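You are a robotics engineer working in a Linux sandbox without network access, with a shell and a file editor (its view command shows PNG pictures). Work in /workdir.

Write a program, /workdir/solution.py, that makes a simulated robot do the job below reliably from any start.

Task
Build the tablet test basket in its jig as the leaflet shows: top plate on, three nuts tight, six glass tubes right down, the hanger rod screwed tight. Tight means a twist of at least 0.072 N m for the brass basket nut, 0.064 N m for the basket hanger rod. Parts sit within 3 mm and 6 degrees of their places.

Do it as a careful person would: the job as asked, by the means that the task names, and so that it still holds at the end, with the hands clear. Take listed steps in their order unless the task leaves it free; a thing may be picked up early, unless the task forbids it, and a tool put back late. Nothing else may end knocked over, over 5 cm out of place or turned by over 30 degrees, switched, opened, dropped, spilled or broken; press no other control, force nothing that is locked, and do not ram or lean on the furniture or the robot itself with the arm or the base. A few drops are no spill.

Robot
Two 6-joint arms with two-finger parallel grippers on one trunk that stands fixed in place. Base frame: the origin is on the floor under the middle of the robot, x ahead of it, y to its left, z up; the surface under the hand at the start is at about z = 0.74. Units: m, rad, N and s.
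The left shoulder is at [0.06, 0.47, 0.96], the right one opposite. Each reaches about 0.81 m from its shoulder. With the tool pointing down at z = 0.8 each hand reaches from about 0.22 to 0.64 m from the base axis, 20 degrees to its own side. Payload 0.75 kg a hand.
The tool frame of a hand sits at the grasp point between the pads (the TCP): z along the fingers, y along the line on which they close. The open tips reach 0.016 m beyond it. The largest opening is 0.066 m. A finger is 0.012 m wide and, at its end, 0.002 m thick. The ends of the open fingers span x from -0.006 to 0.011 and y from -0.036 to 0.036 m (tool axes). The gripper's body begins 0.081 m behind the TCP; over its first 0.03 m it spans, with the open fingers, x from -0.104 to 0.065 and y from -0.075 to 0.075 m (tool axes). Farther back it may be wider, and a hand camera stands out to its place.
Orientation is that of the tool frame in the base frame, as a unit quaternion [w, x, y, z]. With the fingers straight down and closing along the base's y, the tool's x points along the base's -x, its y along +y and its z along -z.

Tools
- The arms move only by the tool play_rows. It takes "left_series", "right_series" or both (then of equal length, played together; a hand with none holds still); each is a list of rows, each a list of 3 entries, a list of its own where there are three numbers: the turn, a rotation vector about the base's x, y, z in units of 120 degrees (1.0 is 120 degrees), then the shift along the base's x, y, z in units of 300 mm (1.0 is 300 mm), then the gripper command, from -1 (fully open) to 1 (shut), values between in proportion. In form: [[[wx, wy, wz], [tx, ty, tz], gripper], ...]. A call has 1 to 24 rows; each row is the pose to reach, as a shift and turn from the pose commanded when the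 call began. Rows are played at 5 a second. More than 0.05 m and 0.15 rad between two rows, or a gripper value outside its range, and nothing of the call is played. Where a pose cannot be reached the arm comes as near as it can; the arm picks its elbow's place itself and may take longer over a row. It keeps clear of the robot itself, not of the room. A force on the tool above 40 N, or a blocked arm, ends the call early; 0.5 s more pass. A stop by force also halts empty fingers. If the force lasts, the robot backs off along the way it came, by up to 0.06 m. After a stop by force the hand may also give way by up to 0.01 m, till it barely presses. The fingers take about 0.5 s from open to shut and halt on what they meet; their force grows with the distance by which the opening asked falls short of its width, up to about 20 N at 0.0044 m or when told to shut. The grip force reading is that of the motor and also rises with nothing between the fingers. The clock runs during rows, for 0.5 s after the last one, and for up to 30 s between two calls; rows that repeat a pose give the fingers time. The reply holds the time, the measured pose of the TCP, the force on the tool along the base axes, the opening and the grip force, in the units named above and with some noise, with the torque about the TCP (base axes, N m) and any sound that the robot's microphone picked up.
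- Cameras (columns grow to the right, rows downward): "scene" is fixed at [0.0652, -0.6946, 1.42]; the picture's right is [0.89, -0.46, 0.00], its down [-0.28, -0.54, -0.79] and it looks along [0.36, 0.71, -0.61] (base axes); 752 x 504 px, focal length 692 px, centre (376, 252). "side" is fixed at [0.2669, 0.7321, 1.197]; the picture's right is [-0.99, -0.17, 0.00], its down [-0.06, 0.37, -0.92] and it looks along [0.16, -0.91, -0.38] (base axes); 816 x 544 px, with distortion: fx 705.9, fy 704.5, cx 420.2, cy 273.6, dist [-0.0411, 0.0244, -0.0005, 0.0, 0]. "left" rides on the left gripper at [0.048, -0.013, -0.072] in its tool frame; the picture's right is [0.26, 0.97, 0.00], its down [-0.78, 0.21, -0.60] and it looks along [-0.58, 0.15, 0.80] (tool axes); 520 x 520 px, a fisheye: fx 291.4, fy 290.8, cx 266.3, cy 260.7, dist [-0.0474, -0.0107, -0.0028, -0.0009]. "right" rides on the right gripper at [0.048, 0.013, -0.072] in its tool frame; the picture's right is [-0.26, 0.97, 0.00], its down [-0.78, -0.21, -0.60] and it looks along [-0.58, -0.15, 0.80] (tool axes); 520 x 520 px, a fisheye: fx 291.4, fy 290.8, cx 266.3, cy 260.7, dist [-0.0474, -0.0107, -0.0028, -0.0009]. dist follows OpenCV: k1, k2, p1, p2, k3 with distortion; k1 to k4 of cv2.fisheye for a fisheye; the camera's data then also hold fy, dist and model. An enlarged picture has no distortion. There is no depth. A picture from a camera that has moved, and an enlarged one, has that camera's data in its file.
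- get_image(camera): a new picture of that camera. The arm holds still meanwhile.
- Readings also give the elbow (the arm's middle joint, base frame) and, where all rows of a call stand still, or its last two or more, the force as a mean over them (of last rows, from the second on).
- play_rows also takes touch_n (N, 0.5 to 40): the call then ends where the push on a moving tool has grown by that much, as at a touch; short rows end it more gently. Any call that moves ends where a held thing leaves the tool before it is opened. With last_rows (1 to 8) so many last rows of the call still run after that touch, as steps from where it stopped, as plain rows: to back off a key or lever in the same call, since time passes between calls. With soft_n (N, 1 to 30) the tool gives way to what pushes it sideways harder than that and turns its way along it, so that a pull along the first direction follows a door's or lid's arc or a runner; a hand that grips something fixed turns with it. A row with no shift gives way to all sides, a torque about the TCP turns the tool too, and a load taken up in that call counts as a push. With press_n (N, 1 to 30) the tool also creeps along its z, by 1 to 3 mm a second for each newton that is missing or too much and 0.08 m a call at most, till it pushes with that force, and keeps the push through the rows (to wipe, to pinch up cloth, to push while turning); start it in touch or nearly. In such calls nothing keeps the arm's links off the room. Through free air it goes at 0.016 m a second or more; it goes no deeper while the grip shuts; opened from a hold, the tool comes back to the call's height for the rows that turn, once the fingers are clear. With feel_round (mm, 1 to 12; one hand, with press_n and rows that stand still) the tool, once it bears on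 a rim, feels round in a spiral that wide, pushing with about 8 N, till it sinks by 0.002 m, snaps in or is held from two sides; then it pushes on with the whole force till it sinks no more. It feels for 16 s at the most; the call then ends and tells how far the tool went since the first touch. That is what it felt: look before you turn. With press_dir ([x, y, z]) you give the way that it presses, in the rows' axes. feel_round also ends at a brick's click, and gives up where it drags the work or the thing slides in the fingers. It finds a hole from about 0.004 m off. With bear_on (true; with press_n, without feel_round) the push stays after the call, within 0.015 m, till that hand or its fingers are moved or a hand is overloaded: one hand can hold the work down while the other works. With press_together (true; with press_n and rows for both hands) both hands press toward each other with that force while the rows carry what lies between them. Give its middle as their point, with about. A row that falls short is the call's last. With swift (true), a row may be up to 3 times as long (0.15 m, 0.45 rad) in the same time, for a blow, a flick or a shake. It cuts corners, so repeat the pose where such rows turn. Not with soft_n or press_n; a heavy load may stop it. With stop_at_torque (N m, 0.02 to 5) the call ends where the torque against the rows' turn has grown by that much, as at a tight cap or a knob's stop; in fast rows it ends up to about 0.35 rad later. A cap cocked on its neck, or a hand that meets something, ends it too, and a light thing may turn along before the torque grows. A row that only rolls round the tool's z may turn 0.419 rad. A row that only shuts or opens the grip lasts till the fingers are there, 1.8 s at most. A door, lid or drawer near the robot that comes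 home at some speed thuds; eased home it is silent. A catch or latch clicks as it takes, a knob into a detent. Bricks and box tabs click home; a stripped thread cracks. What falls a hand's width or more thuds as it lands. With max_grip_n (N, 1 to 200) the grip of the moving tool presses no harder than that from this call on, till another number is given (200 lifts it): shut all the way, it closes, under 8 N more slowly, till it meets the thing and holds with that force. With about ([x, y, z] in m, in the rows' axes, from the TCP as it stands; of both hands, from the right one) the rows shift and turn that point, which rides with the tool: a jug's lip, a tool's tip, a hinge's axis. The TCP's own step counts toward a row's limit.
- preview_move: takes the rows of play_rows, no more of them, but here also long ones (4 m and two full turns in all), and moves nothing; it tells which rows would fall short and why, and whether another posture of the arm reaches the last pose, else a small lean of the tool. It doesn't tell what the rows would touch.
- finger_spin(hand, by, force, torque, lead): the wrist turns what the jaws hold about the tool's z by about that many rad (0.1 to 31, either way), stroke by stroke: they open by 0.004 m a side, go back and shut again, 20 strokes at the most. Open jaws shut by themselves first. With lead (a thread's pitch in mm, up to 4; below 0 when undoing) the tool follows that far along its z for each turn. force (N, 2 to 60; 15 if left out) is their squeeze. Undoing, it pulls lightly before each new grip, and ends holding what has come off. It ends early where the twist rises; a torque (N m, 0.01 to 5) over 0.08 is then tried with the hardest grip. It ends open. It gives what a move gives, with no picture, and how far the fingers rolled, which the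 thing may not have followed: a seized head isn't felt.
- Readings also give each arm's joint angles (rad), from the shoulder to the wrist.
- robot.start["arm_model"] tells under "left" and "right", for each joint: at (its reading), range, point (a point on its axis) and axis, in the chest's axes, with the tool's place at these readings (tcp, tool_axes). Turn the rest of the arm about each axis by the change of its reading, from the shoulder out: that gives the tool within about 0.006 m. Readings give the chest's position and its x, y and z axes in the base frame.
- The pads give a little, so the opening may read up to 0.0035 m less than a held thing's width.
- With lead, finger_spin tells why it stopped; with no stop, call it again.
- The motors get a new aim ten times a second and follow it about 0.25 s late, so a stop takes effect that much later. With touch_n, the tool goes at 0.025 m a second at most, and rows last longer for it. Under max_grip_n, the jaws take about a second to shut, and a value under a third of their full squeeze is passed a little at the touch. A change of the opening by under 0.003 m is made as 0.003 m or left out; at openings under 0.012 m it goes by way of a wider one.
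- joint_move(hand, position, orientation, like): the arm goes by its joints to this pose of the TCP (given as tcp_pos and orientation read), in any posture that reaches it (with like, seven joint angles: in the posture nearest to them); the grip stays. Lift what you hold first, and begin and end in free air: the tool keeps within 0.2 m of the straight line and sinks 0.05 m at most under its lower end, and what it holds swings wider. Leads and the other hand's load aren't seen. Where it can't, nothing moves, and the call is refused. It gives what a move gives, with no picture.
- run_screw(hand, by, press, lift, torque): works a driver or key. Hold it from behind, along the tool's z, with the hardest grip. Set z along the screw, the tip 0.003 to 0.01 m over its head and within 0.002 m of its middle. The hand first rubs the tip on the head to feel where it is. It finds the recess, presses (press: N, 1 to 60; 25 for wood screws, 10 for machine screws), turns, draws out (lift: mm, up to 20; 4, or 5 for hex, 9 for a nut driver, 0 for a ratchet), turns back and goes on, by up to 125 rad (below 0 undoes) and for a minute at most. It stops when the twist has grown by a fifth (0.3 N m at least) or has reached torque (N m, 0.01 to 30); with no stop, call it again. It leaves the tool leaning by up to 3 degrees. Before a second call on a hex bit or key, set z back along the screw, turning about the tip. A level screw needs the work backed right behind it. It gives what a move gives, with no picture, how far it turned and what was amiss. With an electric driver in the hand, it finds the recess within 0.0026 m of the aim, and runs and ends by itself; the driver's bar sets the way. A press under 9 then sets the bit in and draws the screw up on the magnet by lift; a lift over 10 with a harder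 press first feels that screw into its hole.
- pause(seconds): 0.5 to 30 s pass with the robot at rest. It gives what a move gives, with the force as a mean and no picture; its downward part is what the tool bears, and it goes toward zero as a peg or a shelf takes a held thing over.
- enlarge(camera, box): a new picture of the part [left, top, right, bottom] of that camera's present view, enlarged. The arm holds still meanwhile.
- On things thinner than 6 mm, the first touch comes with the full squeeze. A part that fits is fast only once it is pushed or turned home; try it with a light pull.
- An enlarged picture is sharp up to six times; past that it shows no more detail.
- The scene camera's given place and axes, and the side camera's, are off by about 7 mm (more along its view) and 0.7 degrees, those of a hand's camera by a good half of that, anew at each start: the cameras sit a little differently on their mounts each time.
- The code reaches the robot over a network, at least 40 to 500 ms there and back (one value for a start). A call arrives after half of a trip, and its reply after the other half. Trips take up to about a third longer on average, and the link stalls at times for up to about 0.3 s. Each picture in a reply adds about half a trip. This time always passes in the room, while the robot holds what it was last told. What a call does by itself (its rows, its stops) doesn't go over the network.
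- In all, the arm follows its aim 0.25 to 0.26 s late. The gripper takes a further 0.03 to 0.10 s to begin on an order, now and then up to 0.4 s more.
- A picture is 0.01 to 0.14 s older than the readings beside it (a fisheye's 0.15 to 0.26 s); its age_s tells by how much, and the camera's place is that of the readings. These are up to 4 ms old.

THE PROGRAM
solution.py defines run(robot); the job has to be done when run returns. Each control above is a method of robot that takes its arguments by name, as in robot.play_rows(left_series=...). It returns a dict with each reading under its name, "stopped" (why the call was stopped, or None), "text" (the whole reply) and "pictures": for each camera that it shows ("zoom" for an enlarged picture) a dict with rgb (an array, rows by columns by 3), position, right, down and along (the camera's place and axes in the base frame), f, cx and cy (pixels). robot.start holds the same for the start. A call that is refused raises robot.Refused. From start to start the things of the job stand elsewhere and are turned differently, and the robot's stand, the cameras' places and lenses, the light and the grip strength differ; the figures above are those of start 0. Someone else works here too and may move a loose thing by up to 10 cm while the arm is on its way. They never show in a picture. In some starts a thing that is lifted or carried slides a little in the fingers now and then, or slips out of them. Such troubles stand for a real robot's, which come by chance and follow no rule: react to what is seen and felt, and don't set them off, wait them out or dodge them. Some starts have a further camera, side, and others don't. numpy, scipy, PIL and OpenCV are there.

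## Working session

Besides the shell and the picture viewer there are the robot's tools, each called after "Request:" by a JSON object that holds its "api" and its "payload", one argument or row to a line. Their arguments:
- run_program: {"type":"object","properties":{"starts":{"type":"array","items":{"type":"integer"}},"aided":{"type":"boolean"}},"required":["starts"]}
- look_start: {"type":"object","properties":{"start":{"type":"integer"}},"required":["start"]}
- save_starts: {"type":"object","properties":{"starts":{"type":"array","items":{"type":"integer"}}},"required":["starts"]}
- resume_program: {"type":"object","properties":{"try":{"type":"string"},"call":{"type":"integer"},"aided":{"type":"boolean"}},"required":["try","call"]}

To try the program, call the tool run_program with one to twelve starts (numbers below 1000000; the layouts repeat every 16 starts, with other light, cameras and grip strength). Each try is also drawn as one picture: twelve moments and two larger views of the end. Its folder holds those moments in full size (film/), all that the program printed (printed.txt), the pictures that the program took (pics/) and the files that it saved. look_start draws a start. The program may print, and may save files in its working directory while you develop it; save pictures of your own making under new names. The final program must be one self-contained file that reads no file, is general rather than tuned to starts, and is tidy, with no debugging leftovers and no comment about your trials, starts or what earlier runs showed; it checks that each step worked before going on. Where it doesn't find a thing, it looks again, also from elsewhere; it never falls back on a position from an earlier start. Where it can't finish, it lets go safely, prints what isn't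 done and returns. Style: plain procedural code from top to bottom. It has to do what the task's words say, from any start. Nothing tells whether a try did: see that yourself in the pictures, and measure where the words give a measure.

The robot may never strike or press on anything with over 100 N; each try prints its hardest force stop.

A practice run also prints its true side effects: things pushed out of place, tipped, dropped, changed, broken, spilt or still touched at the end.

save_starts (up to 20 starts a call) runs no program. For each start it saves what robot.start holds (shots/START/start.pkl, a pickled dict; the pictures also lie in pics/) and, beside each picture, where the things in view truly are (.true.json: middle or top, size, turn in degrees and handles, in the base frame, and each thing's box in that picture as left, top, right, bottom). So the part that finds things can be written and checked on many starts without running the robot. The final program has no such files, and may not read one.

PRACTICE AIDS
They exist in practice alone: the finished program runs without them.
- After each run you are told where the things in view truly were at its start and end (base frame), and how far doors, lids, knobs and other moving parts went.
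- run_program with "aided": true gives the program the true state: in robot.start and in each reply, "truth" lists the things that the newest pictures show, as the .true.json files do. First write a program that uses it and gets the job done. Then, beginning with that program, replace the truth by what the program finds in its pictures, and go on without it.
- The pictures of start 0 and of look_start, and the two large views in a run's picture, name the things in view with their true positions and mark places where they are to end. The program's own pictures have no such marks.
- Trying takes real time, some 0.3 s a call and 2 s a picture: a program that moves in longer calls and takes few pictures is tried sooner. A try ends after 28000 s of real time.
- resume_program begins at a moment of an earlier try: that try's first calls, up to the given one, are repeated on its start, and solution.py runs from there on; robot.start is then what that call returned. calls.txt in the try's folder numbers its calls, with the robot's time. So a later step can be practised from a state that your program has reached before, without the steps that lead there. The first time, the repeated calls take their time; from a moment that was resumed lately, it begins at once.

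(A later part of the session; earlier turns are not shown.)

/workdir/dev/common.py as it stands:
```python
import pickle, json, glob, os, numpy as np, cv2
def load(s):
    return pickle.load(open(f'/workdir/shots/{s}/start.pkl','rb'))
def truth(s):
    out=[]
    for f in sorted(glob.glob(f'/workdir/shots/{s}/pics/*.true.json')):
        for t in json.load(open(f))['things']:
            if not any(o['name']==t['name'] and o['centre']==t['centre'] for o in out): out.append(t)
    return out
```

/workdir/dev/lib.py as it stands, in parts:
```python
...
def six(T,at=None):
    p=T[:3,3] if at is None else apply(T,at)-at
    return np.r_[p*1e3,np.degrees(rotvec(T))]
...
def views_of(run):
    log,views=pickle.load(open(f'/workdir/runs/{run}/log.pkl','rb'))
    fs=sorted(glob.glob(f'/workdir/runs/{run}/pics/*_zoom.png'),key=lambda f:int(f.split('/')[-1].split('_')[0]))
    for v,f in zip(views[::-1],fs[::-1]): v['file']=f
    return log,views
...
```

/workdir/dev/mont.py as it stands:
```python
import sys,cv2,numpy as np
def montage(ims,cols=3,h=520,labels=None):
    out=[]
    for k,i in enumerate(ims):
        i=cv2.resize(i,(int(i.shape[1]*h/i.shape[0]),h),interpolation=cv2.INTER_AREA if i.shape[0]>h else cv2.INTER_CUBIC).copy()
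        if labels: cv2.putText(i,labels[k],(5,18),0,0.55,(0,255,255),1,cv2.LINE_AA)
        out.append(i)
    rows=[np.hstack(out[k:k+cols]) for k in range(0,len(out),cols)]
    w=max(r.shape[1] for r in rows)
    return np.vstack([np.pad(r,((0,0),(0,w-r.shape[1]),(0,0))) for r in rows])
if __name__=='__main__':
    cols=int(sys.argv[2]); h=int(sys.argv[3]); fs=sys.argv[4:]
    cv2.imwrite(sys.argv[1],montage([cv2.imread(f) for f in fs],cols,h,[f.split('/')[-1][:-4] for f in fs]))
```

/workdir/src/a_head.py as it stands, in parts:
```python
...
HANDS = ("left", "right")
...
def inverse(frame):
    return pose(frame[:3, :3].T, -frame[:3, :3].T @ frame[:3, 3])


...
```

Request:
{"api": "run_program", "payload": {
  "starts": [49,50,51,52,53,54,55,56,57,61,62,63],
  "aided": true
}}

```text
start 49: the program ran to its end; ended at 1663 s after 1082 calls; force stops 0; side effects: none; picture: runs/027_start49/film.png
truly, at the start (base frame, m): basket top plate middle [0.34, 0.335, 0.752], turned -119.0 degrees; glass basket tube middle [0.389, 0.039, 0.761], turned 162.0 degrees; glass basket tube middle [0.379, -0.08, 0.787], turned -104.0 degrees; glass basket tube middle [0.288, -0.067, 0.779], turned 163.0 degrees; glass basket tube middle [0.345, 0.108, 0.779], turned -164.0 degrees; glass basket tube middle [0.421, -0.081, 0.787], turned -32.0 degrees; glass basket tube middle [0.425, -0.144, 0.787], turned -104.0 degrees; brass basket nut middle [0.368, 0.506, 0.746], turned 93.0 degrees; brass basket nut middle [0.43, 0.333, 0.746], turned 9.0 degrees; brass basket nut middle [0.448, 0.298, 0.746], turned 77.0 degrees; basket hanger rod middle [0.571, 0.336, 0.79], turned 124.0 degrees; tube draining board middle [0.408, -0.087, 0.751], turned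 -104.0 degrees; basket frame middle [0.442, 0.13, 0.788], turned -90.0 degrees; hanger stand middle [0.571, 0.336, 0.753], turned -56.0 degrees; basket leaflet middle [0.698, 0.031, 0.873], turned -97.0 degrees; red hose plug middle [0.368, 0.605, 0.747], turned -180.0 degrees
truly, at the end (base frame, m): basket top plate middle [0.442, 0.129, 0.83], turned -89.0 degrees; glass basket tube middle [0.443, 0.101, 0.798], turned -122.0 degrees; glass basket tube middle [0.467, 0.116, 0.798], turned -59.0 degrees; glass basket tube middle [0.442, 0.159, 0.798], turned -176.0 degrees; glass basket tube middle [0.417, 0.144, 0.798], turned -72.0 degrees; glass basket tube middle [0.466, 0.144, 0.798], turned -30.0 degrees; glass basket tube middle [0.417, 0.115, 0.798], turned -121.0 degrees; brass basket nut middle [0.421, 0.165, 0.831], turned 31.0 degrees; brass basket nut middle [0.422, 0.094, 0.831], turned -25.0 degrees; brass basket nut middle [0.483, 0.131, 0.831], turned 10.0 degrees; basket hanger rod middle [0.442, 0.129, 0.882], turned 106.0 degrees; yellow hose plug middle [0.254, 0.601, 0.747], turned -180.0 degrees; red hose plug middle [0.368, 0.605, 0.747], turned -180.0 degrees; blue hose plug middle [0.33, 0.623, 0.747], turned -180.0 degrees; white hose plug middle [0.292, 0.627, 0.747], turned -180.0 degrees; hanger stand middle [0.572, 0.335, 0.753], turned -56.0 degrees
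The basket is built.

start 50: the program ran to its end; ended at 106 s after 75 calls; force stops 0; side effects: none; picture: runs/027_start50/film.png
truly, at the start (base frame, m): basket top plate middle [0.342, 0.293, 0.752], turned -59.0 degrees; glass basket tube middle [0.301, 0.018, 0.779], turned 158.0 degrees; glass basket tube middle [0.33, -0.102, 0.787], turned -90.0 degrees; glass basket tube middle [0.288, -0.218, 0.752], turned 90.0 degrees; glass basket tube middle [0.343, 0.069, 0.779], turned -59.0 degrees; glass basket tube middle [0.39, -0.102, 0.787], turned -90.0 degrees; glass basket tube middle [0.468, -0.139, 0.779], turned -24.0 degrees; brass basket nut middle [0.395, 0.44, 0.746], turned -48.0 degrees; brass basket nut middle [0.44, 0.251, 0.746], turned 72.0 degrees; brass basket nut middle [0.539, 0.2, 0.746], turned 54.0 degrees; basket hanger rod middle [0.532, 0.306, 0.79], turned 70.0 degrees; tube draining board middle [0.36, -0.102, 0.751], turned -90.0 degrees; basket frame middle [0.442, 0.13, 0.788], turned -90.0 degrees; hanger stand middle [0.532, 0.306, 0.753], turned -110.0 degrees; basket leaflet middle [0.701, 0.199, 0.873], turned -96.0 degrees
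truly, at the end (base frame, m): basket top plate middle [0.342, 0.293, 0.752], turned -59.0 degrees; glass basket tube middle [0.301, 0.018, 0.779], turned 158.0 degrees; glass basket tube middle [0.33, -0.102, 0.787], turned -90.0 degrees; glass basket tube middle [0.288, -0.218, 0.752], turned 90.0 degrees; glass basket tube middle [0.343, 0.069, 0.779], turned -59.0 degrees; glass basket tube middle [0.39, -0.102, 0.787], turned -90.0 degrees; glass basket tube middle [0.468, -0.139, 0.779], turned -24.0 degrees; brass basket nut middle [0.395, 0.44, 0.746], turned -48.0 degrees; brass basket nut middle [0.44, 0.251, 0.746], turned 72.0 degrees; brass basket nut middle [0.539, 0.2, 0.746], turned 54.0 degrees; basket hanger rod middle [0.532, 0.306, 0.79], turned 70.0 degrees; tube draining board middle [0.36, -0.102, 0.751], turned -90.0 degrees; yellow hose plug middle [0.254, 0.601, 0.747], turned 180.0 degrees; red hose plug middle [0.368, 0.605, 0.747], turned 180.0 degrees; blue hose plug middle [0.33, 0.623, 0.747], turned 180.0 degrees; white hose plug middle [0.292, 0.627, 0.747], turned 180.0 degrees
Not done: the jig was not found, so nothing was fitted.

start 51: the program ran to its end; ended at 1579 s after 918 calls; force stops 0; side effects: none; picture: runs/027_start51/film.png
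truly, at the start (base frame, m): basket top plate middle [0.355, 0.224, 0.752], turned -42.0 degrees; glass basket tube middle [0.295, 0.049, 0.787], turned 80.0 degrees; glass basket tube middle [0.311, -0.007, 0.787], turned -99.0 degrees; glass basket tube middle [0.303, -0.058, 0.787], turned -99.0 degrees; glass basket tube middle [0.541, 0.014, 0.779], turned -9.0 degrees; glass basket tube middle [0.371, -0.016, 0.787], turned -99.0 degrees; glass basket tube middle [0.607, -0.146, 0.779], turned 4.0 degrees; brass basket nut middle [0.517, 0.411, 0.746], turned 123.0 degrees; brass basket nut middle [0.553, 0.28, 0.746], turned 12.0 degrees; brass basket nut middle [0.448, 0.36, 0.746], turned -138.0 degrees; basket hanger rod middle [0.587, 0.337, 0.79], turned 87.0 degrees; tube draining board middle [0.341, -0.012, 0.751], turned -99.0 degrees; hanger stand middle [0.587, 0.337, 0.753], turned -93.0 degrees; red hose plug middle [0.418, 0.605, 0.747], turned -180.0 degrees; basket frame middle [0.492, 0.13, 0.788], turned -90.0 degrees; blue hose plug middle [0.38, 0.623, 0.747], turned -180.0 degrees
truly, at the end (base frame, m): basket top plate middle [0.492, 0.13, 0.83], turned -89.0 degrees; glass basket tube middle [0.516, 0.117, 0.798], turned 151.0 degrees; glass basket tube middle [0.467, 0.144, 0.798], turned -119.0 degrees; glass basket tube middle [0.491, 0.159, 0.798], turned -28.0 degrees; glass basket tube middle [0.467, 0.116, 0.798], turned -174.0 degrees; glass basket tube middle [0.516, 0.145, 0.798], turned -119.0 degrees; glass basket tube middle [0.492, 0.102, 0.798], turned 104.0 degrees; brass basket nut middle [0.533, 0.131, 0.831], turned 51.0 degrees; brass basket nut middle [0.471, 0.165, 0.831], turned -97.0 degrees; brass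 basket nut middle [0.472, 0.094, 0.831], turned 160.0 degrees; basket hanger rod middle [0.492, 0.13, 0.882], turned 58.0 degrees; yellow hose plug middle [0.304, 0.601, 0.747], turned -180.0 degrees; white hose plug middle [0.342, 0.627, 0.747], turned -180.0 degrees; blue hose plug middle [0.38, 0.623, 0.747], turned -180.0 degrees; red hose plug middle [0.418, 0.605, 0.747], turned -180.0 degrees; hanger stand middle [0.587, 0.337, 0.753], turned -93.0 degrees
The basket is built.

start 52: the program ran to its end; ended at 1646 s after 1104 calls; force stops 0; side effects: none; picture: runs/027_start52/film.png
truly, at the start (base frame, m): basket top plate middle [0.363, 0.247, 0.752], turned -103.0 degrees; glass basket tube middle [0.269, 0.063, 0.779], turned -41.0 degrees; glass basket tube middle [0.332, -0.126, 0.787], turned -106.0 degrees; glass basket tube middle [0.297, -0.173, 0.787], turned 42.0 degrees; glass basket tube middle [0.491, -0.007, 0.779], turned -133.0 degrees; glass basket tube middle [0.467, -0.152, 0.752], turned 74.0 degrees; glass basket tube middle [0.376, -0.192, 0.787], turned -106.0 degrees; brass basket nut middle [0.478, 0.348, 0.746], turned 77.0 degrees; brass basket nut middle [0.571, 0.322, 0.746], turned -50.0 degrees; brass basket nut middle [0.494, 0.187, 0.746], turned -110.0 degrees; basket hanger rod middle [0.49, 0.241, 0.79], turned 88.0 degrees; tube draining board middle [0.361, -0.134, 0.751], turned -106.0 degrees; basket frame middle [0.442, 0.08, 0.788], turned -90.0 degrees; hanger stand middle [0.49, 0.241, 0.753], turned -92.0 degrees; basket leaflet middle [0.673, -0.023, 0.873], turned -97.0 degrees; red hose plug middle [0.368, 0.555, 0.747], turned -180.0 degrees
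truly, at the end (base frame, m): basket top plate middle [0.441, 0.081, 0.83], turned -90.0 degrees; glass basket tube middle [0.465, 0.066, 0.798], turned 60.0 degrees; glass basket tube middle [0.466, 0.095, 0.798], turned -116.0 degrees; glass basket tube middle [0.417, 0.095, 0.798], turned 21.0 degrees; glass basket tube middle [0.441, 0.109, 0.798], turned -114.0 degrees; glass basket tube middle [0.441, 0.052, 0.798], turned -62.0 degrees; glass basket tube middle [0.555, -0.107, 0.752], turned -7.0 degrees; brass basket nut middle [0.483, 0.08, 0.831], turned 26.0 degrees; brass basket nut middle [0.421, 0.045, 0.831], turned -17.0 degrees; brass basket nut middle [0.421, 0.116, 0.831], turned 47.0 degrees; basket hanger rod middle [0.49, 0.241, 0.79], turned 88.0 degrees; yellow hose plug middle [0.254, 0.551, 0.747], turned -180.0 degrees; red hose plug middle [0.368, 0.555, 0.747], turned -180.0 degrees; blue hose plug middle [0.33, 0.573, 0.747], turned -180.0 degrees; white hose plug middle [0.292, 0.577, 0.747], turned -180.0 degrees; hanger stand middle [0.49, 0.241, 0.753], turned -92.0 degrees
Not done. Not fitted or not tight: 1 tube, 1 rod

start 53: the program ran to its end; ended at 1329 s after 866 calls; force stops 0; side effects: none; picture: runs/027_start53/film.png
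truly, at the start (base frame, m): basket top plate middle [0.293, 0.216, 0.752], turned 9.0 degrees; glass basket tube middle [0.277, -0.105, 0.787], turned -83.0 degrees; glass basket tube middle [0.283, -0.157, 0.787], turned -83.0 degrees; glass basket tube middle [0.289, -0.209, 0.787], turned -83.0 degrees; glass basket tube middle [0.484, 0.064, 0.779], turned -36.0 degrees; glass basket tube middle [0.471, -0.144, 0.779], turned 156.0 degrees; glass basket tube middle [0.348, -0.202, 0.787], turned -83.0 degrees; brass basket nut middle [0.452, 0.418, 0.746], turned -151.0 degrees; brass basket nut middle [0.388, 0.299, 0.746], turned 9.0 degrees; brass basket nut middle [0.284, 0.11, 0.746], turned 99.0 degrees; basket hanger rod middle [0.461, 0.193, 0.79], turned 88.0 degrees; tube draining board middle [0.313, -0.154, 0.751], turned -83.0 degrees; basket frame middle [0.392, 0.08, 0.788], turned -90.0 degrees; hanger stand middle [0.461, 0.193, 0.753], turned -92.0 degrees; basket leaflet middle [0.633, -0.025, 0.873], turned -88.0 degrees
truly, at the end (base frame, m): basket top plate middle [0.392, 0.08, 0.83], turned 31.0 degrees; glass basket tube middle [0.392, 0.109, 0.798], turned -45.0 degrees; glass basket tube middle [0.367, 0.066, 0.798], turned -83.0 degrees; glass basket tube middle [0.392, 0.052, 0.798], turned -101.0 degrees; glass basket tube middle [0.416, 0.095, 0.798], turned -6.0 degrees; glass basket tube middle [0.417, 0.066, 0.798], turned -160.0 degrees; glass basket tube middle [0.367, 0.094, 0.798], turned -73.0 degrees; brass basket nut middle [0.433, 0.08, 0.831], turned 157.0 degrees; brass basket nut middle [0.372, 0.044, 0.831], turned -30.0 degrees; brass basket nut middle [0.371, 0.115, 0.831], turned 74.0 degrees; basket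 hanger rod middle [0.392, 0.08, 0.882], turned 74.0 degrees; red hose plug middle [0.318, 0.555, 0.747], turned 180.0 degrees; blue hose plug middle [0.28, 0.573, 0.747], turned 180.0 degrees; yellow hose plug middle [0.204, 0.551, 0.747], turned 180.0 degrees; white hose plug middle [0.242, 0.577, 0.747], turned 180.0 degrees; tube draining board middle [0.313, -0.154, 0.751], turned -83.0 degrees
The basket is built.

start 54: the program ran to its end; ended at 1967 s after 1131 calls; force stops 0; side effects: none; picture: runs/027_start54/film.png
truly, at the start (base frame, m): basket top plate middle [0.366, 0.323, 0.752], turned 20.0 degrees; glass basket tube middle [0.422, 0.027, 0.787], turned -90.0 degrees; glass basket tube middle [0.373, 0.03, 0.779], turned 109.0 degrees; glass basket tube middle [0.359, -0.049, 0.779], turned -62.0 degrees; glass basket tube middle [0.567, 0.075, 0.779], turned 123.0 degrees; glass basket tube middle [0.482, -0.025, 0.787], turned -90.0 degrees; glass basket tube middle [0.619, -0.066, 0.779], turned 64.0 degrees; brass basket nut middle [0.457, 0.351, 0.746], turned 160.0 degrees; brass basket nut middle [0.612, 0.288, 0.746], turned 122.0 degrees; brass basket nut middle [0.544, 0.267, 0.746], turned 113.0 degrees; basket hanger rod middle [0.549, 0.348, 0.79], turned 89.0 degrees; hanger stand middle [0.549, 0.348, 0.753], turned -91.0 degrees; basket frame middle [0.492, 0.18, 0.788], turned -90.0 degrees; red hose plug middle [0.418, 0.655, 0.747], turned 180.0 degrees; basket leaflet middle [0.762, 0.111, 0.873], turned -93.0 degrees; blue hose plug middle [0.38, 0.673, 0.747], turned 180.0 degrees
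truly, at the end (base frame, m): basket top plate middle [0.492, 0.18, 0.83], turned 29.0 degrees; glass basket tube middle [0.492, 0.151, 0.798], turned -110.0 degrees; glass basket tube middle [0.517, 0.165, 0.798], turned 169.0 degrees; glass basket tube middle [0.517, 0.194, 0.798], turned -81.0 degrees; glass basket tube middle [0.492, 0.208, 0.798], turned 130.0 degrees; glass basket tube middle [0.437, -0.053, 0.76], turned -76.0 degrees; glass basket tube middle [0.467, 0.194, 0.798], turned -175.0 degrees; brass basket nut middle [0.533, 0.18, 0.831], turned 134.0 degrees; brass basket nut middle [0.471, 0.144, 0.831], turned 71.0 degrees; brass basket nut middle [0.471, 0.215, 0.831], turned 148.0 degrees; basket hanger rod middle [0.549, 0.348, 0.79], turned 89.0 degrees; yellow hose plug middle [0.304, 0.651, 0.747], turned 180.0 degrees; hanger stand middle [0.549, 0.348, 0.753], turned -91.0 degrees; white hose plug middle [0.342, 0.677, 0.747], turned 180.0 degrees; red hose plug middle [0.418, 0.655, 0.747], turned 180.0 degrees; blue hose plug middle [0.38, 0.673, 0.747], turned 180.0 degrees
Not done. Not fitted or not tight: 1 tube, 1 rod

start 55: the program ran to its end; ended at 856 s after 608 calls; force stops 0; side effects: none; picture: runs/027_start55/film.png
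truly, at the start (base frame, m): basket top plate middle [0.363, 0.112, 0.752], turned 110.0 degrees; glass basket tube middle [0.322, -0.2, 0.787], turned 144.0 degrees; glass basket tube middle [0.307, -0.261, 0.787], turned -64.0 degrees; glass basket tube middle [0.362, -0.391, 0.779], turned 68.0 degrees; glass basket tube middle [0.535, -0.16, 0.779], turned 20.0 degrees; glass basket tube middle [0.361, -0.234, 0.787], turned -64.0 degrees; glass basket tube middle [0.384, -0.281, 0.787], turned -64.0 degrees; brass basket nut middle [0.485, 0.271, 0.746], turned 73.0 degrees; brass basket nut middle [0.495, 0.198, 0.746], turned -80.0 degrees; brass basket nut middle [0.479, 0.069, 0.746], turned 105.0 degrees; basket hanger rod middle [0.565, -0.02, 0.79], turned 96.0 degrees; tube draining board middle [0.334, -0.248, 0.751], turned -64.0 degrees; basket frame middle [0.442, -0.07, 0.788], turned -90.0 degrees; hanger stand middle [0.565, -0.02, 0.753], turned -84.0 degrees; red hose plug middle [0.368, 0.405, 0.747], turned -180.0 degrees; yellow hose plug middle [0.254, 0.401, 0.747], turned -180.0 degrees
truly, at the end (base frame, m): basket top plate middle [0.452, 0.076, 0.752], turned 110.0 degrees; glass basket tube middle [0.322, -0.2, 0.787], turned 144.0 degrees; glass basket tube middle [0.307, -0.261, 0.787], turned -64.0 degrees; glass basket tube middle [0.362, -0.391, 0.779], turned 68.0 degrees; glass basket tube middle [0.535, -0.16, 0.779], turned 20.0 degrees; glass basket tube middle [0.361, -0.234, 0.787], turned -64.0 degrees; glass basket tube middle [0.384, -0.281, 0.787], turned -64.0 degrees; brass basket nut middle [0.485, 0.271, 0.746], turned 73.0 degrees; brass basket nut middle [0.495, 0.198, 0.746], turned -80.0 degrees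; brass basket nut middle [0.475, 0.073, 0.746], turned 92.0 degrees; basket hanger rod middle [0.565, -0.02, 0.79], turned 96.0 degrees; white hose plug middle [0.292, 0.427, 0.747], turned -180.0 degrees; blue hose plug middle [0.33, 0.423, 0.747], turned -180.0 degrees; yellow hose plug middle [0.254, 0.401, 0.747], turned -180.0 degrees; red hose plug middle [0.368, 0.405, 0.747], turned -180.0 degrees; tube draining board middle [0.334, -0.248, 0.751], turned -64.0 degrees
Not done. Not fitted or not tight: 1 plate, 3 nut, 6 tube, 1 rod

start 56: the program ran to its end; ended at 1087 s after 754 calls; force stops 0; side effects: none; picture: runs/027_start56/film.png
truly, at the start (base frame, m): basket top plate middle [0.276, 0.274, 0.752], turned 0.0 degrees; glass basket tube middle [0.331, -0.065, 0.787], turned -99.0 degrees; glass basket tube middle [0.323, -0.116, 0.787], turned -99.0 degrees; glass basket tube middle [0.315, -0.167, 0.787], turned -99.0 degrees; glass basket tube middle [0.438, 0.001, 0.779], turned -137.0 degrees; glass basket tube middle [0.4, -0.135, 0.787], turned 91.0 degrees; glass basket tube middle [0.465, -0.191, 0.779], turned 155.0 degrees; brass basket nut middle [0.452, 0.276, 0.746], turned -127.0 degrees; brass basket nut middle [0.489, 0.143, 0.746], turned 39.0 degrees; brass basket nut middle [0.427, 0.183, 0.746], turned 71.0 degrees; basket hanger rod middle [0.549, 0.257, 0.79], turned 71.0 degrees; tube draining board middle [0.353, -0.121, 0.751], turned -99.0 degrees; basket frame middle [0.392, 0.08, 0.788], turned -90.0 degrees; hanger stand middle [0.549, 0.257, 0.753], turned -109.0 degrees; basket leaflet middle [0.64, -0.015, 0.873], turned -83.0 degrees; red hose plug middle [0.318, 0.555, 0.747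], turned 180.0 degrees
truly, at the end (base frame, m): basket top plate middle [0.392, 0.08, 0.83], turned 31.0 degrees; glass basket tube middle [0.331, -0.065, 0.787], turned -99.0 degrees; glass basket tube middle [0.323, -0.116, 0.787], turned -99.0 degrees; glass basket tube middle [0.315, -0.167, 0.787], turned -99.0 degrees; glass basket tube middle [0.438, 0.001, 0.779], turned -137.0 degrees; glass basket tube middle [0.4, -0.135, 0.787], turned 91.0 degrees; glass basket tube middle [0.465, -0.191, 0.779], turned 155.0 degrees; brass basket nut middle [0.514, 0.239, 0.747], turned -28.0 degrees; brass basket nut middle [0.371, 0.115, 0.831], turned 105.0 degrees; brass basket nut middle [0.372, 0.044, 0.831], turned 109.0 degrees; basket hanger rod middle [0.549, 0.257, 0.79], turned 71.0 degrees; red hose plug middle [0.318, 0.555, 0.747], turned 180.0 degrees; blue hose plug middle [0.28, 0.573, 0.747], turned 180.0 degrees; yellow hose plug middle [0.204, 0.551, 0.747], turned 180.0 degrees; white hose plug middle [0.242, 0.577, 0.747], turned 180.0 degrees; hanger stand middle [0.549, 0.257, 0.753], turned -109.0 degrees
Not done. Not fitted or not tight: 1 nut, 6 tube, 1 rod

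start 57: the program ran to its end; ended at 2014 s after 1038 calls; force stops 0; side effects: none; picture: runs/027_start57/film.png
truly, at the start (base frame, m): basket top plate middle [0.351, 0.133, 0.752], turned -136.0 degrees; glass basket tube middle [0.493, -0.178, 0.787], turned -1.0 degrees; glass basket tube middle [0.476, -0.216, 0.787], turned -93.0 degrees; glass basket tube middle [0.371, -0.205, 0.779], turned 48.0 degrees; glass basket tube middle [0.485, -0.113, 0.757], turned 87.0 degrees; glass basket tube middle [0.555, -0.227, 0.787], turned 144.0 degrees; glass basket tube middle [0.533, -0.271, 0.787], turned -93.0 degrees; brass basket nut middle [0.48, 0.331, 0.746], turned 111.0 degrees; brass basket nut middle [0.61, 0.14, 0.746], turned 87.0 degrees; brass basket nut middle [0.593, 0.095, 0.746], turned -17.0 degrees; basket hanger rod middle [0.589, 0.244, 0.79], turned 83.0 degrees; basket frame middle [0.492, 0.03, 0.788], turned -90.0 degrees; hanger stand middle [0.589, 0.244, 0.753], turned -97.0 degrees
truly, at the end (base frame, m): basket top plate middle [0.493, 0.029, 0.83], turned -90.0 degrees; glass basket tube middle [0.492, 0.058, 0.798], turned 59.0 degrees; glass basket tube middle [0.517, 0.044, 0.798], turned -83.0 degrees; glass basket tube middle [0.492, 0.001, 0.798], turned -62.0 degrees; glass basket tube middle [0.468, 0.016, 0.798], turned -80.0 degrees; glass basket tube middle [0.468, 0.044, 0.798], turned 155.0 degrees; glass basket tube middle [0.517, 0.015, 0.798], turned -32.0 degrees; brass basket nut middle [0.533, 0.03, 0.831], turned 70.0 degrees; brass basket nut middle [0.472, -0.006, 0.831], turned 6.0 degrees; brass basket nut middle [0.472, 0.065, 0.831], turned 3.0 degrees; basket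 hanger rod middle [0.493, 0.029, 0.882], turned 55.0 degrees; yellow hose plug middle [0.304, 0.501, 0.747], turned 180.0 degrees; white hose plug middle [0.342, 0.527, 0.747], turned 180.0 degrees; blue hose plug middle [0.38, 0.523, 0.747], turned 180.0 degrees; red hose plug middle [0.418, 0.505, 0.747], turned 180.0 degrees; tube draining board middle [0.506, -0.218, 0.751], turned -93.0 degrees
The basket is built.

start 61: the program ran to its end; ended at 1735 s after 1062 calls; force stops 0; side effects: none; picture: runs/027_start61/film.png
truly, at the start (base frame, m): basket top plate middle [0.358, 0.072, 0.752], turned -173.0 degrees; glass basket tube middle [0.307, -0.029, 0.779], turned 26.0 degrees; glass basket tube middle [0.348, -0.1, 0.779], turned -154.0 degrees; glass basket tube middle [0.595, -0.328, 0.787], turned 58.0 degrees; glass basket tube middle [0.567, -0.122, 0.779], turned 103.0 degrees; glass basket tube middle [0.583, -0.257, 0.787], turned -37.0 degrees; glass basket tube middle [0.63, -0.295, 0.787], turned -65.0 degrees; brass basket nut middle [0.491, 0.299, 0.746], turned 138.0 degrees; brass basket nut middle [0.393, 0.177, 0.746], turned -98.0 degrees; brass basket nut middle [0.444, 0.097, 0.746], turned 168.0 degrees; basket hanger rod middle [0.582, 0.147, 0.79], turned 69.0 degrees; basket frame middle [0.492, -0.02, 0.788], turned -90.0 degrees; tube draining board middle [0.581, -0.261, 0.751], turned -65.0 degrees; hanger stand middle [0.582, 0.147, 0.753], turned -111.0 degrees; yellow hose plug middle [0.304, 0.451, 0.747], turned -180.0 degrees; red hose plug middle [0.418, 0.455, 0.747], turned -180.0 degrees
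truly, at the end (base frame, m): basket top plate middle [0.493, -0.02, 0.83], turned 150.0 degrees; glass basket tube middle [0.493, -0.049, 0.798], turned -4.0 degrees; glass basket tube middle [0.517, -0.005, 0.798], turned -153.0 degrees; glass basket tube middle [0.468, -0.034, 0.798], turned 116.0 degrees; glass basket tube middle [0.468, -0.005, 0.798], turned 142.0 degrees; glass basket tube middle [0.493, 0.008, 0.798], turned 32.0 degrees; glass basket tube middle [0.518, -0.034, 0.798], turned -36.0 degrees; brass basket nut middle [0.472, 0.016, 0.831], turned 81.0 degrees; brass basket nut middle [0.472, -0.055, 0.831], turned -58.0 degrees; brass basket nut middle [0.534, -0.02, 0.831], turned 125.0 degrees; basket hanger rod middle [0.493, -0.02, 0.882], turned 34.0 degrees; yellow hose plug middle [0.304, 0.451, 0.747], turned -180.0 degrees; white hose plug middle [0.342, 0.477, 0.747], turned -180.0 degrees; blue hose plug middle [0.38, 0.473, 0.747], turned -180.0 degrees; red hose plug middle [0.418, 0.455, 0.747], turned -180.0 degrees; tube draining board middle [0.581, -0.261, 0.751], turned -64.0 degrees
The basket is built.

start 62: the program ran to its end; ended at 1765 s after 959 calls; force stops 0; side effects: none; picture: runs/027_start62/film.png
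truly, at the start (base frame, m): basket top plate middle [0.358, 0.269, 0.752], turned -138.0 degrees; glass basket tube middle [0.341, -0.115, 0.787], turned -60.0 degrees; glass basket tube middle [0.388, -0.158, 0.787], turned 49.0 degrees; glass basket tube middle [0.325, -0.243, 0.752], turned -60.0 degrees; glass basket tube middle [0.537, -0.038, 0.779], turned 119.0 degrees; glass basket tube middle [0.439, -0.113, 0.787], turned 94.0 degrees; glass basket tube middle [0.645, -0.167, 0.779], turned 26.0 degrees; brass basket nut middle [0.483, 0.392, 0.746], turned -32.0 degrees; brass basket nut middle [0.465, 0.235, 0.746], turned -81.0 degrees; brass basket nut middle [0.398, 0.146, 0.746], turned -75.0 degrees; basket hanger rod middle [0.57, 0.29, 0.79], turned 103.0 degrees; hanger stand middle [0.57, 0.29, 0.753], turned -77.0 degrees; basket frame middle [0.492, 0.08, 0.788], turned -90.0 degrees; tube draining board middle [0.393, -0.145, 0.751], turned -60.0 degrees; red hose plug middle [0.418, 0.555, 0.747], turned 180.0 degrees; yellow hose plug middle [0.304, 0.551, 0.747], turned 180.0 degrees
truly, at the end (base frame, m): basket top plate middle [0.493, 0.08, 0.83], turned -90.0 degrees; glass basket tube middle [0.518, 0.066, 0.798], turned -2.0 degrees; glass basket tube middle [0.468, 0.066, 0.798], turned 59.0 degrees; glass basket tube middle [0.493, 0.108, 0.798], turned 101.0 degrees; glass basket tube middle [0.493, 0.052, 0.798], turned 110.0 degrees; glass basket tube middle [0.517, 0.094, 0.798], turned 72.0 degrees; glass basket tube middle [0.468, 0.094, 0.798], turned 36.0 degrees; brass basket nut middle [0.472, 0.044, 0.831], turned -95.0 degrees; brass basket nut middle [0.534, 0.08, 0.831], turned -113.0 degrees; brass basket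 nut middle [0.472, 0.115, 0.831], turned -98.0 degrees; basket hanger rod middle [0.493, 0.08, 0.882], turned 87.0 degrees; yellow hose plug middle [0.304, 0.551, 0.747], turned 180.0 degrees; white hose plug middle [0.342, 0.577, 0.747], turned 180.0 degrees; blue hose plug middle [0.38, 0.573, 0.747], turned 180.0 degrees; red hose plug middle [0.418, 0.555, 0.747], turned 180.0 degrees; tube draining board middle [0.392, -0.145, 0.751], turned -60.0 degrees
The basket is built.

start 63: the program ran to its end; ended at 1868 s after 1247 calls; force stops 0; side effects: none; picture: runs/027_start63/film.png
truly, at the start (base frame, m): basket top plate middle [0.309, 0.312, 0.752], turned -151.0 degrees; glass basket tube middle [0.337, 0.004, 0.779], turned -84.0 degrees; glass basket tube middle [0.371, -0.167, 0.787], turned -77.0 degrees; glass basket tube middle [0.293, -0.226, 0.779], turned 138.0 degrees; glass basket tube middle [0.434, -0.042, 0.779], turned -179.0 degrees; glass basket tube middle [0.43, -0.154, 0.787], turned -77.0 degrees; glass basket tube middle [0.442, -0.204, 0.787], turned -77.0 degrees; brass basket nut middle [0.432, 0.399, 0.746], turned -43.0 degrees; brass basket nut middle [0.425, 0.207, 0.746], turned 90.0 degrees; brass basket nut middle [0.334, 0.11, 0.746], turned -59.0 degrees; basket hanger rod middle [0.558, 0.293, 0.79], turned 78.0 degrees; tube draining board middle [0.401, -0.161, 0.751], turned -77.0 degrees; basket frame middle [0.442, 0.08, 0.788], turned -90.0 degrees; hanger stand middle [0.558, 0.293, 0.753], turned -102.0 degrees; basket leaflet middle [0.655, -0.028, 0.873], turned -81.0 degrees; red hose plug middle [0.368, 0.555, 0.747], turned -180.0 degrees
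truly, at the end (base frame, m): basket top plate middle [0.442, 0.08, 0.83], turned 150.0 degrees; glass basket tube middle [0.467, 0.066, 0.798], turned -13.0 degrees; glass basket tube middle [0.442, 0.051, 0.798], turned -87.0 degrees; glass basket tube middle [0.417, 0.094, 0.798], turned 129.0 degrees; glass basket tube middle [0.467, 0.094, 0.798], turned 172.0 degrees; glass basket tube middle [0.417, 0.066, 0.798], turned -37.0 degrees; glass basket tube middle [0.442, 0.109, 0.798], turned 2.0 degrees; brass basket nut middle [0.421, 0.115, 0.831], turned -112.0 degrees; brass basket nut middle [0.483, 0.08, 0.831], turned 77.0 degrees; brass basket nut middle [0.421, 0.044, 0.831], turned -104.0 degrees; basket hanger rod middle [0.58, 0.214, 0.749], turned -145.0 degrees; yellow hose plug middle [0.254, 0.551, 0.747], turned -180.0 degrees; red hose plug middle [0.368, 0.555, 0.747], turned -180.0 degrees; blue hose plug middle [0.33, 0.573, 0.747], turned -180.0 degrees; white hose plug middle [0.292, 0.577, 0.747], turned -180.0 degrees; hanger stand middle [0.56, 0.291, 0.753], turned -102.0 degrees
Not done. Not fitted or not tight: 1 rod
```

```bash
cd /workdir/runs; cat 027_start50/dev.txt; wc -l /tmp/p5_a.txt; grep FAIL /tmp/p5_a.txt; cat ../dev/ov.py; python3 - <<'E'
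import pickle
log,views=pickle.load(open('/workdir/runs/027_start50/log.pkl','rb'))
for l in log:
    if l[1]=='match': print(l[0],'match',l[2],'%.2f'%l[3][2])
    elif l[1]!='follow': print(l[0],l[1],l[2] if l[1]=='enlarge' else '')
E
```

```text
[0 0s cpu0] drops {('tube', 5): 0.42520093249953805, ('nut', 2): 0.17267961405646887, ('plate', 1): 0.4026100754972266}
[32 46s cpu4] calibrated left True 7
[57 82s cpu7] calibrated right False 1
[75 102s cpu15] calibrated right False 1
[75 102s cpu15] END rss 161 MB
198 /tmp/p5_a.txt
91 FAIL nut [0.49 0.03] 10s pL20 c1 nL20 c2 nL20 c2
102 FAIL nut [ 0.44 -0.02] 8s pL20 c1 nL20 c2 nL10 c1
142 FAIL nut [ 0.39 -0.07] 7s pR10 c0 nL10 c1 nL20 c2
182 FAIL nut [ 0.49 -0.02] 6s pL20 c2 nL28 c3 nL28 c2
exec(open('lib.py').read())
# usage: ov.py out run:n[:raw] ...   draws view n with the matches made on it
ims=[]
for a in sys.argv[2:]:
    run,n,*raw=a.split(':'); log,views=views_of(run); n=int(n)
    v=load_view([v for v in views if v['n']==n][0]); k=720/len(v['image']); im=draw(v,k=k)
    ms=[l[3] for l in log if l[1]=='match' and n in l[2]]
    if not raw:
        for kind in {m[0][0]['kind'] for m in ms}:
            m=max([m for m in ms if m[0][0]['kind']==kind],key=lambda m:m[2])
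            draw(v,outline(v,m[0],m[1]),k,im,(0,0,255) if kind!='jig' else (255,0,0),20)
    cv2.putText(im,a,(5,20),0,0.6,(0,255,255),2); ims.append(cv2.resize(im,(720,720)))
while len(ims)%min(3,len(ims)): ims.append(0*ims[0])
c=min(3,len(ims))
cv2.imwrite(sys.argv[1],np.vstack([np.hstack(ims[i:i+c]) for i in range(0,len(ims),c)]))
1 joint_move 
2 joint_move 
3 play_rows 
4 play_rows 
5 pause 
6 enlarge {'camera': 'left', 'box': [130, 110, 400, 380]}
7 play_rows 
8 pause 
9 enlarge {'camera': 'left', 'box': [130, 110, 400, 380]}
10 play_rows 
11 pause 
12 enlarge {'camera': 'left', 'box': [130, 110, 400, 380]}
13 enlarge {'camera': 'left', 'box': [110, 60, 410, 360]}
14 enlarge {'camera': 'left', 'box': [207, 82, 399, 274]}
14 match [14] 0.81
14 match [14] 0.81
14 match [14] 0.22
14 match [14] 0.22
14 match [14] 0.58
14 match [14] 0.57
14 match [14] 0.41
14 match [14] 0.41
15 play_rows 
16 pause 
17 enlarge {'camera': 'left', 'box': [154, 30, 372, 248]}
17 match [17] 0.81
17 match [17] 0.81
18 play_rows 
19 pause 
20 enlarge {'camera': 'left', 'box': [128, 109, 358, 339]}
20 match [20] 0.82
20 match [20] 0.82
21 play_rows 
22 pause 
23 enlarge {'camera': 'left', 'box': [137, 30, 409, 302]}
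23 match [23] 0.80
23 match [23] 0.80
24 play_rows 
25 pause 
26 enlarge {'camera': 'left', 'box': [122, 34, 394, 306]}
26 match [26] 0.70
26 match [26] 0.70
27 play_rows 
28 pause 
29 enlarge {'camera': 'left', 'box': [140, 30, 416, 306]}
29 match [29] 0.80
29 match [29] 0.80
30 play_rows 
31 pause 
32 enlarge {'camera': 'left', 'box': [149, 76, 351, 278]}
32 match [32] 0.82
32 match [32] 0.82
33 play_rows 
34 play_rows 
35 play_rows 
36 pause 
37 enlarge {'camera': 'right', 'box': [130, 110, 400, 380]}
38 play_rows 
39 pause 
40 enlarge {'camera': 'right', 'box': [130, 110, 400, 380]}
41 play_rows 
42 pause 
43 enlarge {'camera': 'right', 'box': [130, 110, 400, 380]}
44 enlarge {'camera': 'right', 'box': [110, 60, 410, 360]}
45 enlarge {'camera': 'right', 'box': [306, 135, 454, 283]}
45 match [45] 0.56
45 match [45] 0.57
45 match [45] 0.57
45 match [45] 0.57
45 match [45] 0.57
45 match [45] 0.57
45 match [45] 0.57
45 match [45] 0.57
46 play_rows 
47 pause 
48 enlarge {'camera': 'right', 'box': [159, 32, 373, 246]}
48 match [48] 0.08
48 match [48] 0.07
49 play_rows 
50 pause 
51 enlarge {'camera': 'right', 'box': [157, 99, 411, 353]}
51 match [51] 0.11
51 match [51] 0.10
52 play_rows 
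53 pause 
54 enlarge {'camera': 'right', 'box': [99, 30, 397, 328]}
54 match [54] 0.04
54 match [54] 0.04
55 play_rows 
56 pause 
57 enlarge {'camera': 'right', 'box': [167, 66, 387, 286]}
57 match [57] 0.08
57 match [57] 0.08
58 play_rows 
59 pause 
60 enlarge {'camera': 'right', 'box': [110, 60, 410, 360]}
61 enlarge {'camera': 'right', 'box': [327, 92, 489, 254]}
61 match [61] 0.11
61 match [61] 0.12
61 match [61] 0.14
61 match [61] 0.15
61 match [61] 0.13
61 match [61] 0.12
61 match [61] 0.15
61 match [61] 0.15
62 enlarge {'camera': 'right', 'box': [302, 246, 398, 342]}
62 match [62] 0.09
62 match [62] 0.10
62 match [62] 0.13
62 match [62] 0.12
62 match [62] 0.10
62 match [62] 0.11
62 match [62] 0.14
62 match [62] 0.14
63 enlarge {'camera': 'right', 'box': [250, 93, 428, 271]}
63 match [63] 0.04
63 match [63] 0.04
63 match [63] 0.06
63 match [63] 0.06
63 match [63] 0.08
63 match [63] 0.07
63 match [63] 0.07
63 match [63] 0.06
64 play_rows 
65 pause 
66 enlarge {'camera': 'right', 'box': [110, 60, 410, 360]}
67 enlarge {'camera': 'right', 'box': [272, 107, 440, 275]}
67 match [67] 0.12
67 match [67] 0.13
67 match [67] 0.09
67 match [67] 0.09
67 match [67] 0.08
67 match [67] 0.08
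67 match [67] 0.15
67 match [67] 0.15
68 enlarge {'camera': 'right', 'box': [228, 32, 434, 238]}
68 match [68] 0.07
68 match [68] 0.07
68 match [68] 0.11
68 match [68] 0.11
68 match [68] 0.07
68 match [68] 0.07
68 match [68] 0.09
68 match [68] 0.09
69 enlarge {'camera': 'right', 'box': [313, 52, 489, 228]}
69 match [69] 0.10
69 match [69] 0.10
69 match [69] 0.08
69 match [69] 0.09
69 match [69] 0.15
69 match [69] 0.15
69 match [69] 0.13
69 match [69] 0.12
70 play_rows 
71 pause 
72 enlarge {'camera': 'right', 'box': [110, 60, 410, 360]}
73 enlarge {'camera': 'right', 'box': [302, 30, 490, 218]}
73 match [73] 0.21
73 match [73] 0.21
73 match [73] 0.18
73 match [73] 0.18
73 match [73] 0.18
73 match [73] 0.18
73 match [73] 0.12
73 match [73] 0.13
74 enlarge {'camera': 'right', 'box': [46, 72, 240, 266]}
74 match [74] 0.07
74 match [74] 0.07
74 match [74] 0.06
74 match [74] 0.06
74 match [74] 0.07
74 match [74] 0.07
74 match [74] 0.06
74 match [74] 0.06
75 enlarge {'camera': 'right', 'box': [327, 130, 473, 276]}
75 match [75] 0.45
75 match [75] 0.45
75 match [75] 0.23
75 match [75] 0.23
75 match [75] 0.47
75 match [75] 0.45
75 match [75] 0.23
75 match [75] 0.23
```

```bash
cd /workdir/dev; python3 ov.py /tmp/a.png 027_start50:44 027_start50:45 027_start50:48; python3 - <<'E'
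exec(open('lib.py').read())
log,views=views_of('027_start50')
jig=views[-1]['things'][0]['pose']
for l in log:
    if l[1]=='match' and l[0]==45: print(six(inverse(jig)@l[3][0][0]['pose']),l[3][2])
# first fixes of the other runs
import os
for run in sorted(os.listdir('../runs')):
    if run[:3] in('024','026','027'):
        log,views=pickle.load(open(f'../runs/{run}/log.pkl','rb'))
        hand={v['n']:v['hand'] for v in views}; out=[]
        for h in HANDS:
            ns=[]
            for l in log:
                if l[1]=='match' and l[0]<90 and hand.get(l[0])==h and l[3][0][0]['kind']=='jig' and l[0] not in ns: ns.append(l[0])
            for n in ns:
                sh=[l[3][2] for l in log if l[1]=='match' and l[0]==n][1::2]
                if len(sh)==4: out.append(h[0]+'['+' '.join('%.2f'%x for x in sorted(sh)[::-1])+']')
                else: out.append('%.2f'%sh[-1] if sh else '-')
        print(run,' '.join(out)[:200])
E
```

```text
[  9.47 -19.17   4.96   0.52  -0.11  -2.92] 0.5621336195617914
[  9.53 -19.12   4.88   0.51  -0.12  -2.93] 0.5690213104709982
[  9.5  -19.13   4.92   0.32  -0.49  87.07] 0.5691855907440185
[  9.55 -19.09   4.86   0.3   -0.49  87.06] 0.5690410733222961
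[  9.43 -19.19   5.01  -0.16  -0.83 177.08] 0.5690638452768326
[  9.5  -19.13   4.92  -0.18  -0.81 177.07] 0.5690412778407336
[  9.45 -19.18   4.97   0.49   0.33 -92.92] 0.5691855907440185
[  9.52 -19.12   4.89   0.49   0.31 -92.93] 0.5691425938159227
024_start13 l[0.78 0.58 0.24 0.18] 0.81 0.78 0.77 0.72 0.80 0.82 r[0.82 0.55 0.41 0.41] 0.78 0.81 0.79 0.75 0.78 0.82
024_start16 l[0.76 0.49 0.26 0.22] 0.76 0.76 0.72 0.76 0.76 0.78 r[0.81 0.57 0.42 0.42] 0.78 0.82 0.80 0.77 0.79 0.81
024_start18 l[0.80 0.57 0.41 0.18] 0.80 0.80 0.78 0.71 0.78 0.80 r[0.08 0.08 0.07 0.07] r[0.08 0.07 0.06 0.06] r[0.13 0.10 0.10 0.09] r[0.73 0.48 0.37 0.35] 0.72 0.72 0.72 0.76 0.71 0.80
024_start19 l[0.81 0.56 0.38 0.18] 0.79 0.79 0.77 0.68 0.79 0.80 r[0.73 0.50 0.39 0.35] 0.75 0.83 0.80 0.76 0.75 0.81
024_start21 l[0.78 0.55 0.22 0.17] 0.81 0.80 0.77 0.68 0.80 0.80 r[0.82 0.78 0.60 0.57] 0.77 0.80 0.78 0.71 0.73 0.84
024_start22 l[0.77 0.57 0.40 0.37] 0.72 0.73 0.73 0.67 0.75 0.79 r[0.11 0.09 0.08 0.05] r[0.15 0.14 0.13 0.11] r[0.06 0.04 0.04 0.03] r[0.82 0.56 0.41 0.40] 0.80 0.77 0.78 0.80 0.83
024_start24 l[0.77 0.55 0.24 0.17] 0.81 0.78 0.78 0.69 0.77 0.85 r[0.87 0.81 0.69 0.68] 0.78 0.79 0.76 0.73 0.76 0.83
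024_start25 l[0.75 0.51 0.39 0.37] 0.73 0.69 0.69 0.63 0.75 0.75 r[0.81 0.54 0.43 0.41] 0.80 0.80 0.80 0.79 0.80 0.83
024_start30 l[0.85 0.58 0.44 0.41] 0.83 0.83 0.77 0.72 0.81 0.80 r[0.77 0.59 0.41 0.15] 0.75 0.70 0.72 0.78 0.73 0.78
024_start31 l[0.82 0.58 0.46 0.43] 0.81 0.81 0.78 0.71 0.79 0.80 r[0.78 0.65 0.50 0.48] 0.77 0.77 0.78 0.74 0.74 0.79
026_start32 l[0.79 0.53 0.42 0.40] 0.80 0.78 0.72 0.78 0.79 0.81 r[0.80 0.54 0.40 0.40] 0.76 0.78 0.75 0.68 0.74 0.81
026_start33 l[0.78 0.54 0.38 0.19] 0.78 0.76 0.74 0.67 0.76 0.78 r[0.16 0.14 0.13 0.11] r[0.90 0.90 0.81 0.78] 0.78 0.79 0.79 0.78 0.77 0.80
026_start35 l[0.74 0.52 0.39 0.18] 0.73 0.77 0.76 0.68 0.76 0.77 r[0.15 0.13 0.13 0.10] r[0.11 0.11 0.09 0.07] r[0.89 0.72 0.55 0.53] 0.78 0.83 0.82 0.80 0.78 0.84
026_start36 l[0.80 0.55 0.46 0.42] 0.81 0.80 0.76 0.71 0.80 0.82 r[0.96 0.95 0.94 0.93] 0.80 0.79 0.77 0.77 0.71 0.82
026_start37 l[0.80 0.56 0.21 0.18] 0.84 0.83 0.80 0.76 0.82 0.83 r[0.84 0.74 0.54 0.53] 0.79 0.81 0.78 0.73 0.78 0.85
026_start38 l[0.85 0.63 0.44 0.19] 0.80 0.82 0.80 0.71 0.80 0.82 r[0.12 0.08 0.06 0.06] r[0.15 0.14 0.13 0.11] r[0.05 0.04 0.04 0.04] r[0.79 0.55 0.42 0.41] 0.78 0.79 0.79 0.79 0.82
026_start39 l[0.97 0.96 0.95 0.95] 0.82 0.82 0.76 0.81 0.77 0.81 r[0.72 0.52 0.38 0.16] 0.70 0.78 0.73 0.66 0.71 0.75
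026_start41 l[0.78 0.56 0.40 0.40] 0.80 0.79 0.76 0.73 0.78 0.80 r[0.79 0.52 0.36 0.18] 0.76 0.83 0.79 0.75 0.76 0.80
026_start42 l[0.80 0.56 0.20 0.18] 0.81 0.81 0.78 0.73 0.80 0.82 r[0.89 0.72 0.62 0.35] 0.83 0.82 0.82 0.80 0.79 0.86
026_start43 l[0.78 0.57 0.43 0.42] 0.76 0.79 0.75 0.67 0.76 0.79 r[0.18 0.14 0.14 0.11] r[0.11 0.10 0.10 0.07] r[0.16 0.15 0.11 0.11] r[0.83 0.59 0.43 0.43] 0.79 0.82 0.82 0.80 0.79 0.83
026_start44 l[0.81 0.57 0.43 0.42] 0.83 0.78 0.76 0.68 0.76 0.82 r[0.82 0.64 0.48 0.46] 0.80 0.78 0.76 0.71 0.77 0.83
026_start48 l[0.80 0.53 0.40 0.38] 0.81 0.78 0.77 0.78 0.77 0.82 r[0.80 0.55 0.18 0.14] 0.74 0.80 0.75 0.69 0.75 0.78
027_start49 l[0.79 0.55 0.40 0.17] 0.82 0.78 0.76 0.70 0.79 0.80 r[0.80 0.79 0.79 0.77] 0.73 0.71 0.68 0.74 0.71 0.77
027_start50 l[0.81 0.57 0.41 0.22] 0.81 0.82 0.80 0.70 0.80 0.82 r[0.57 0.57 0.57 0.57] 0.07 0.10 0.04 0.08 r[0.15 0.15 0.12 0.12] r[0.14 0.12 0.11 0.10] r[0.07 0.06 0.06 0.04] r[0.15 0.13 0.09 0.08] r[0.11 0.09 
027_start51 l[0.85 0.57 0.17 0.17] 0.79 0.82 0.81 0.71 0.80 0.83 r[0.15 0.15 0.13 0.12] r[0.79 0.59 0.41 0.40] 0.78 0.82 0.81 0.82 0.79 0.83
027_start52 l[0.79 0.55 0.45 0.42] 0.83 0.82 0.77 0.70 0.79 0.81 r[0.91 0.86 0.77 0.76] 0.75 0.74 0.72 0.73 0.73 0.79
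027_start53 l[0.79 0.57 0.20 0.18] 0.83 0.82 0.78 0.72 0.79 0.81 r[0.88 0.78 0.67 0.67] 0.77 0.81 0.79 0.73 0.77 0.82
027_start54 l[0.72 0.55 0.37 0.22] 0.73 0.73 0.75 0.66 0.76 0.80 r[0.12 0.10 0.09 0.09] r[0.04 0.03 0.03 0.02] r[0.19 0.15 0.12 0.11] r[0.79 0.56 0.41 0.41] 0.79 0.78 0.80 0.83 0.85
027_start55 l[1.00 1.00 0.97 0.95] 0.85 0.84 0.81 0.83 0.80 0.86 r[0.79 0.56 0.42 0.19] 0.75 0.81 0.77 0.69 0.76 0.80
027_start56 l[0.77 0.55 0.44 0.41] 0.84 0.81 0.78 0.72 0.78 0.83 r[0.84 0.78 0.68 0.64] 0.77 0.80 0.78 0.74 0.74 0.83
027_start57 l[0.81 0.56 0.42 0.41] 0.79 0.79 0.74 0.70 0.77 0.78 r[0.79 0.55 0.22 0.11] 0.78 0.78 0.74 0.74 0.76 0.79
027_start61 l[0.15 0.15 0.13 0.12] l[0.40 0.35 0.24 0.18] l[0.20 0.15 0.13 0.12] l[0.80 0.60 0.43 0.40] 0.82 0.80 0.77 0.74 0.80 0.81 r[0.78 0.53 0.16 0.15] 0.73 0.79 0.75 0.68 0.73 0.80
027_start62 l[0.86 0.58 0.44 0.41] 0.82 0.78 0.78 0.68 0.80 0.83 r[0.84 0.66 0.46 0.28] 0.81 0.80 0.82 0.80 0.80 0.83
027_start63 l[0.66 0.50 0.37 0.36] 0.71 0.67 0.62 0.64 0.73 0.73 r[0.80 0.66 0.59 0.58] 0.79 0.76 0.79 0.76 0.76 0.83
```

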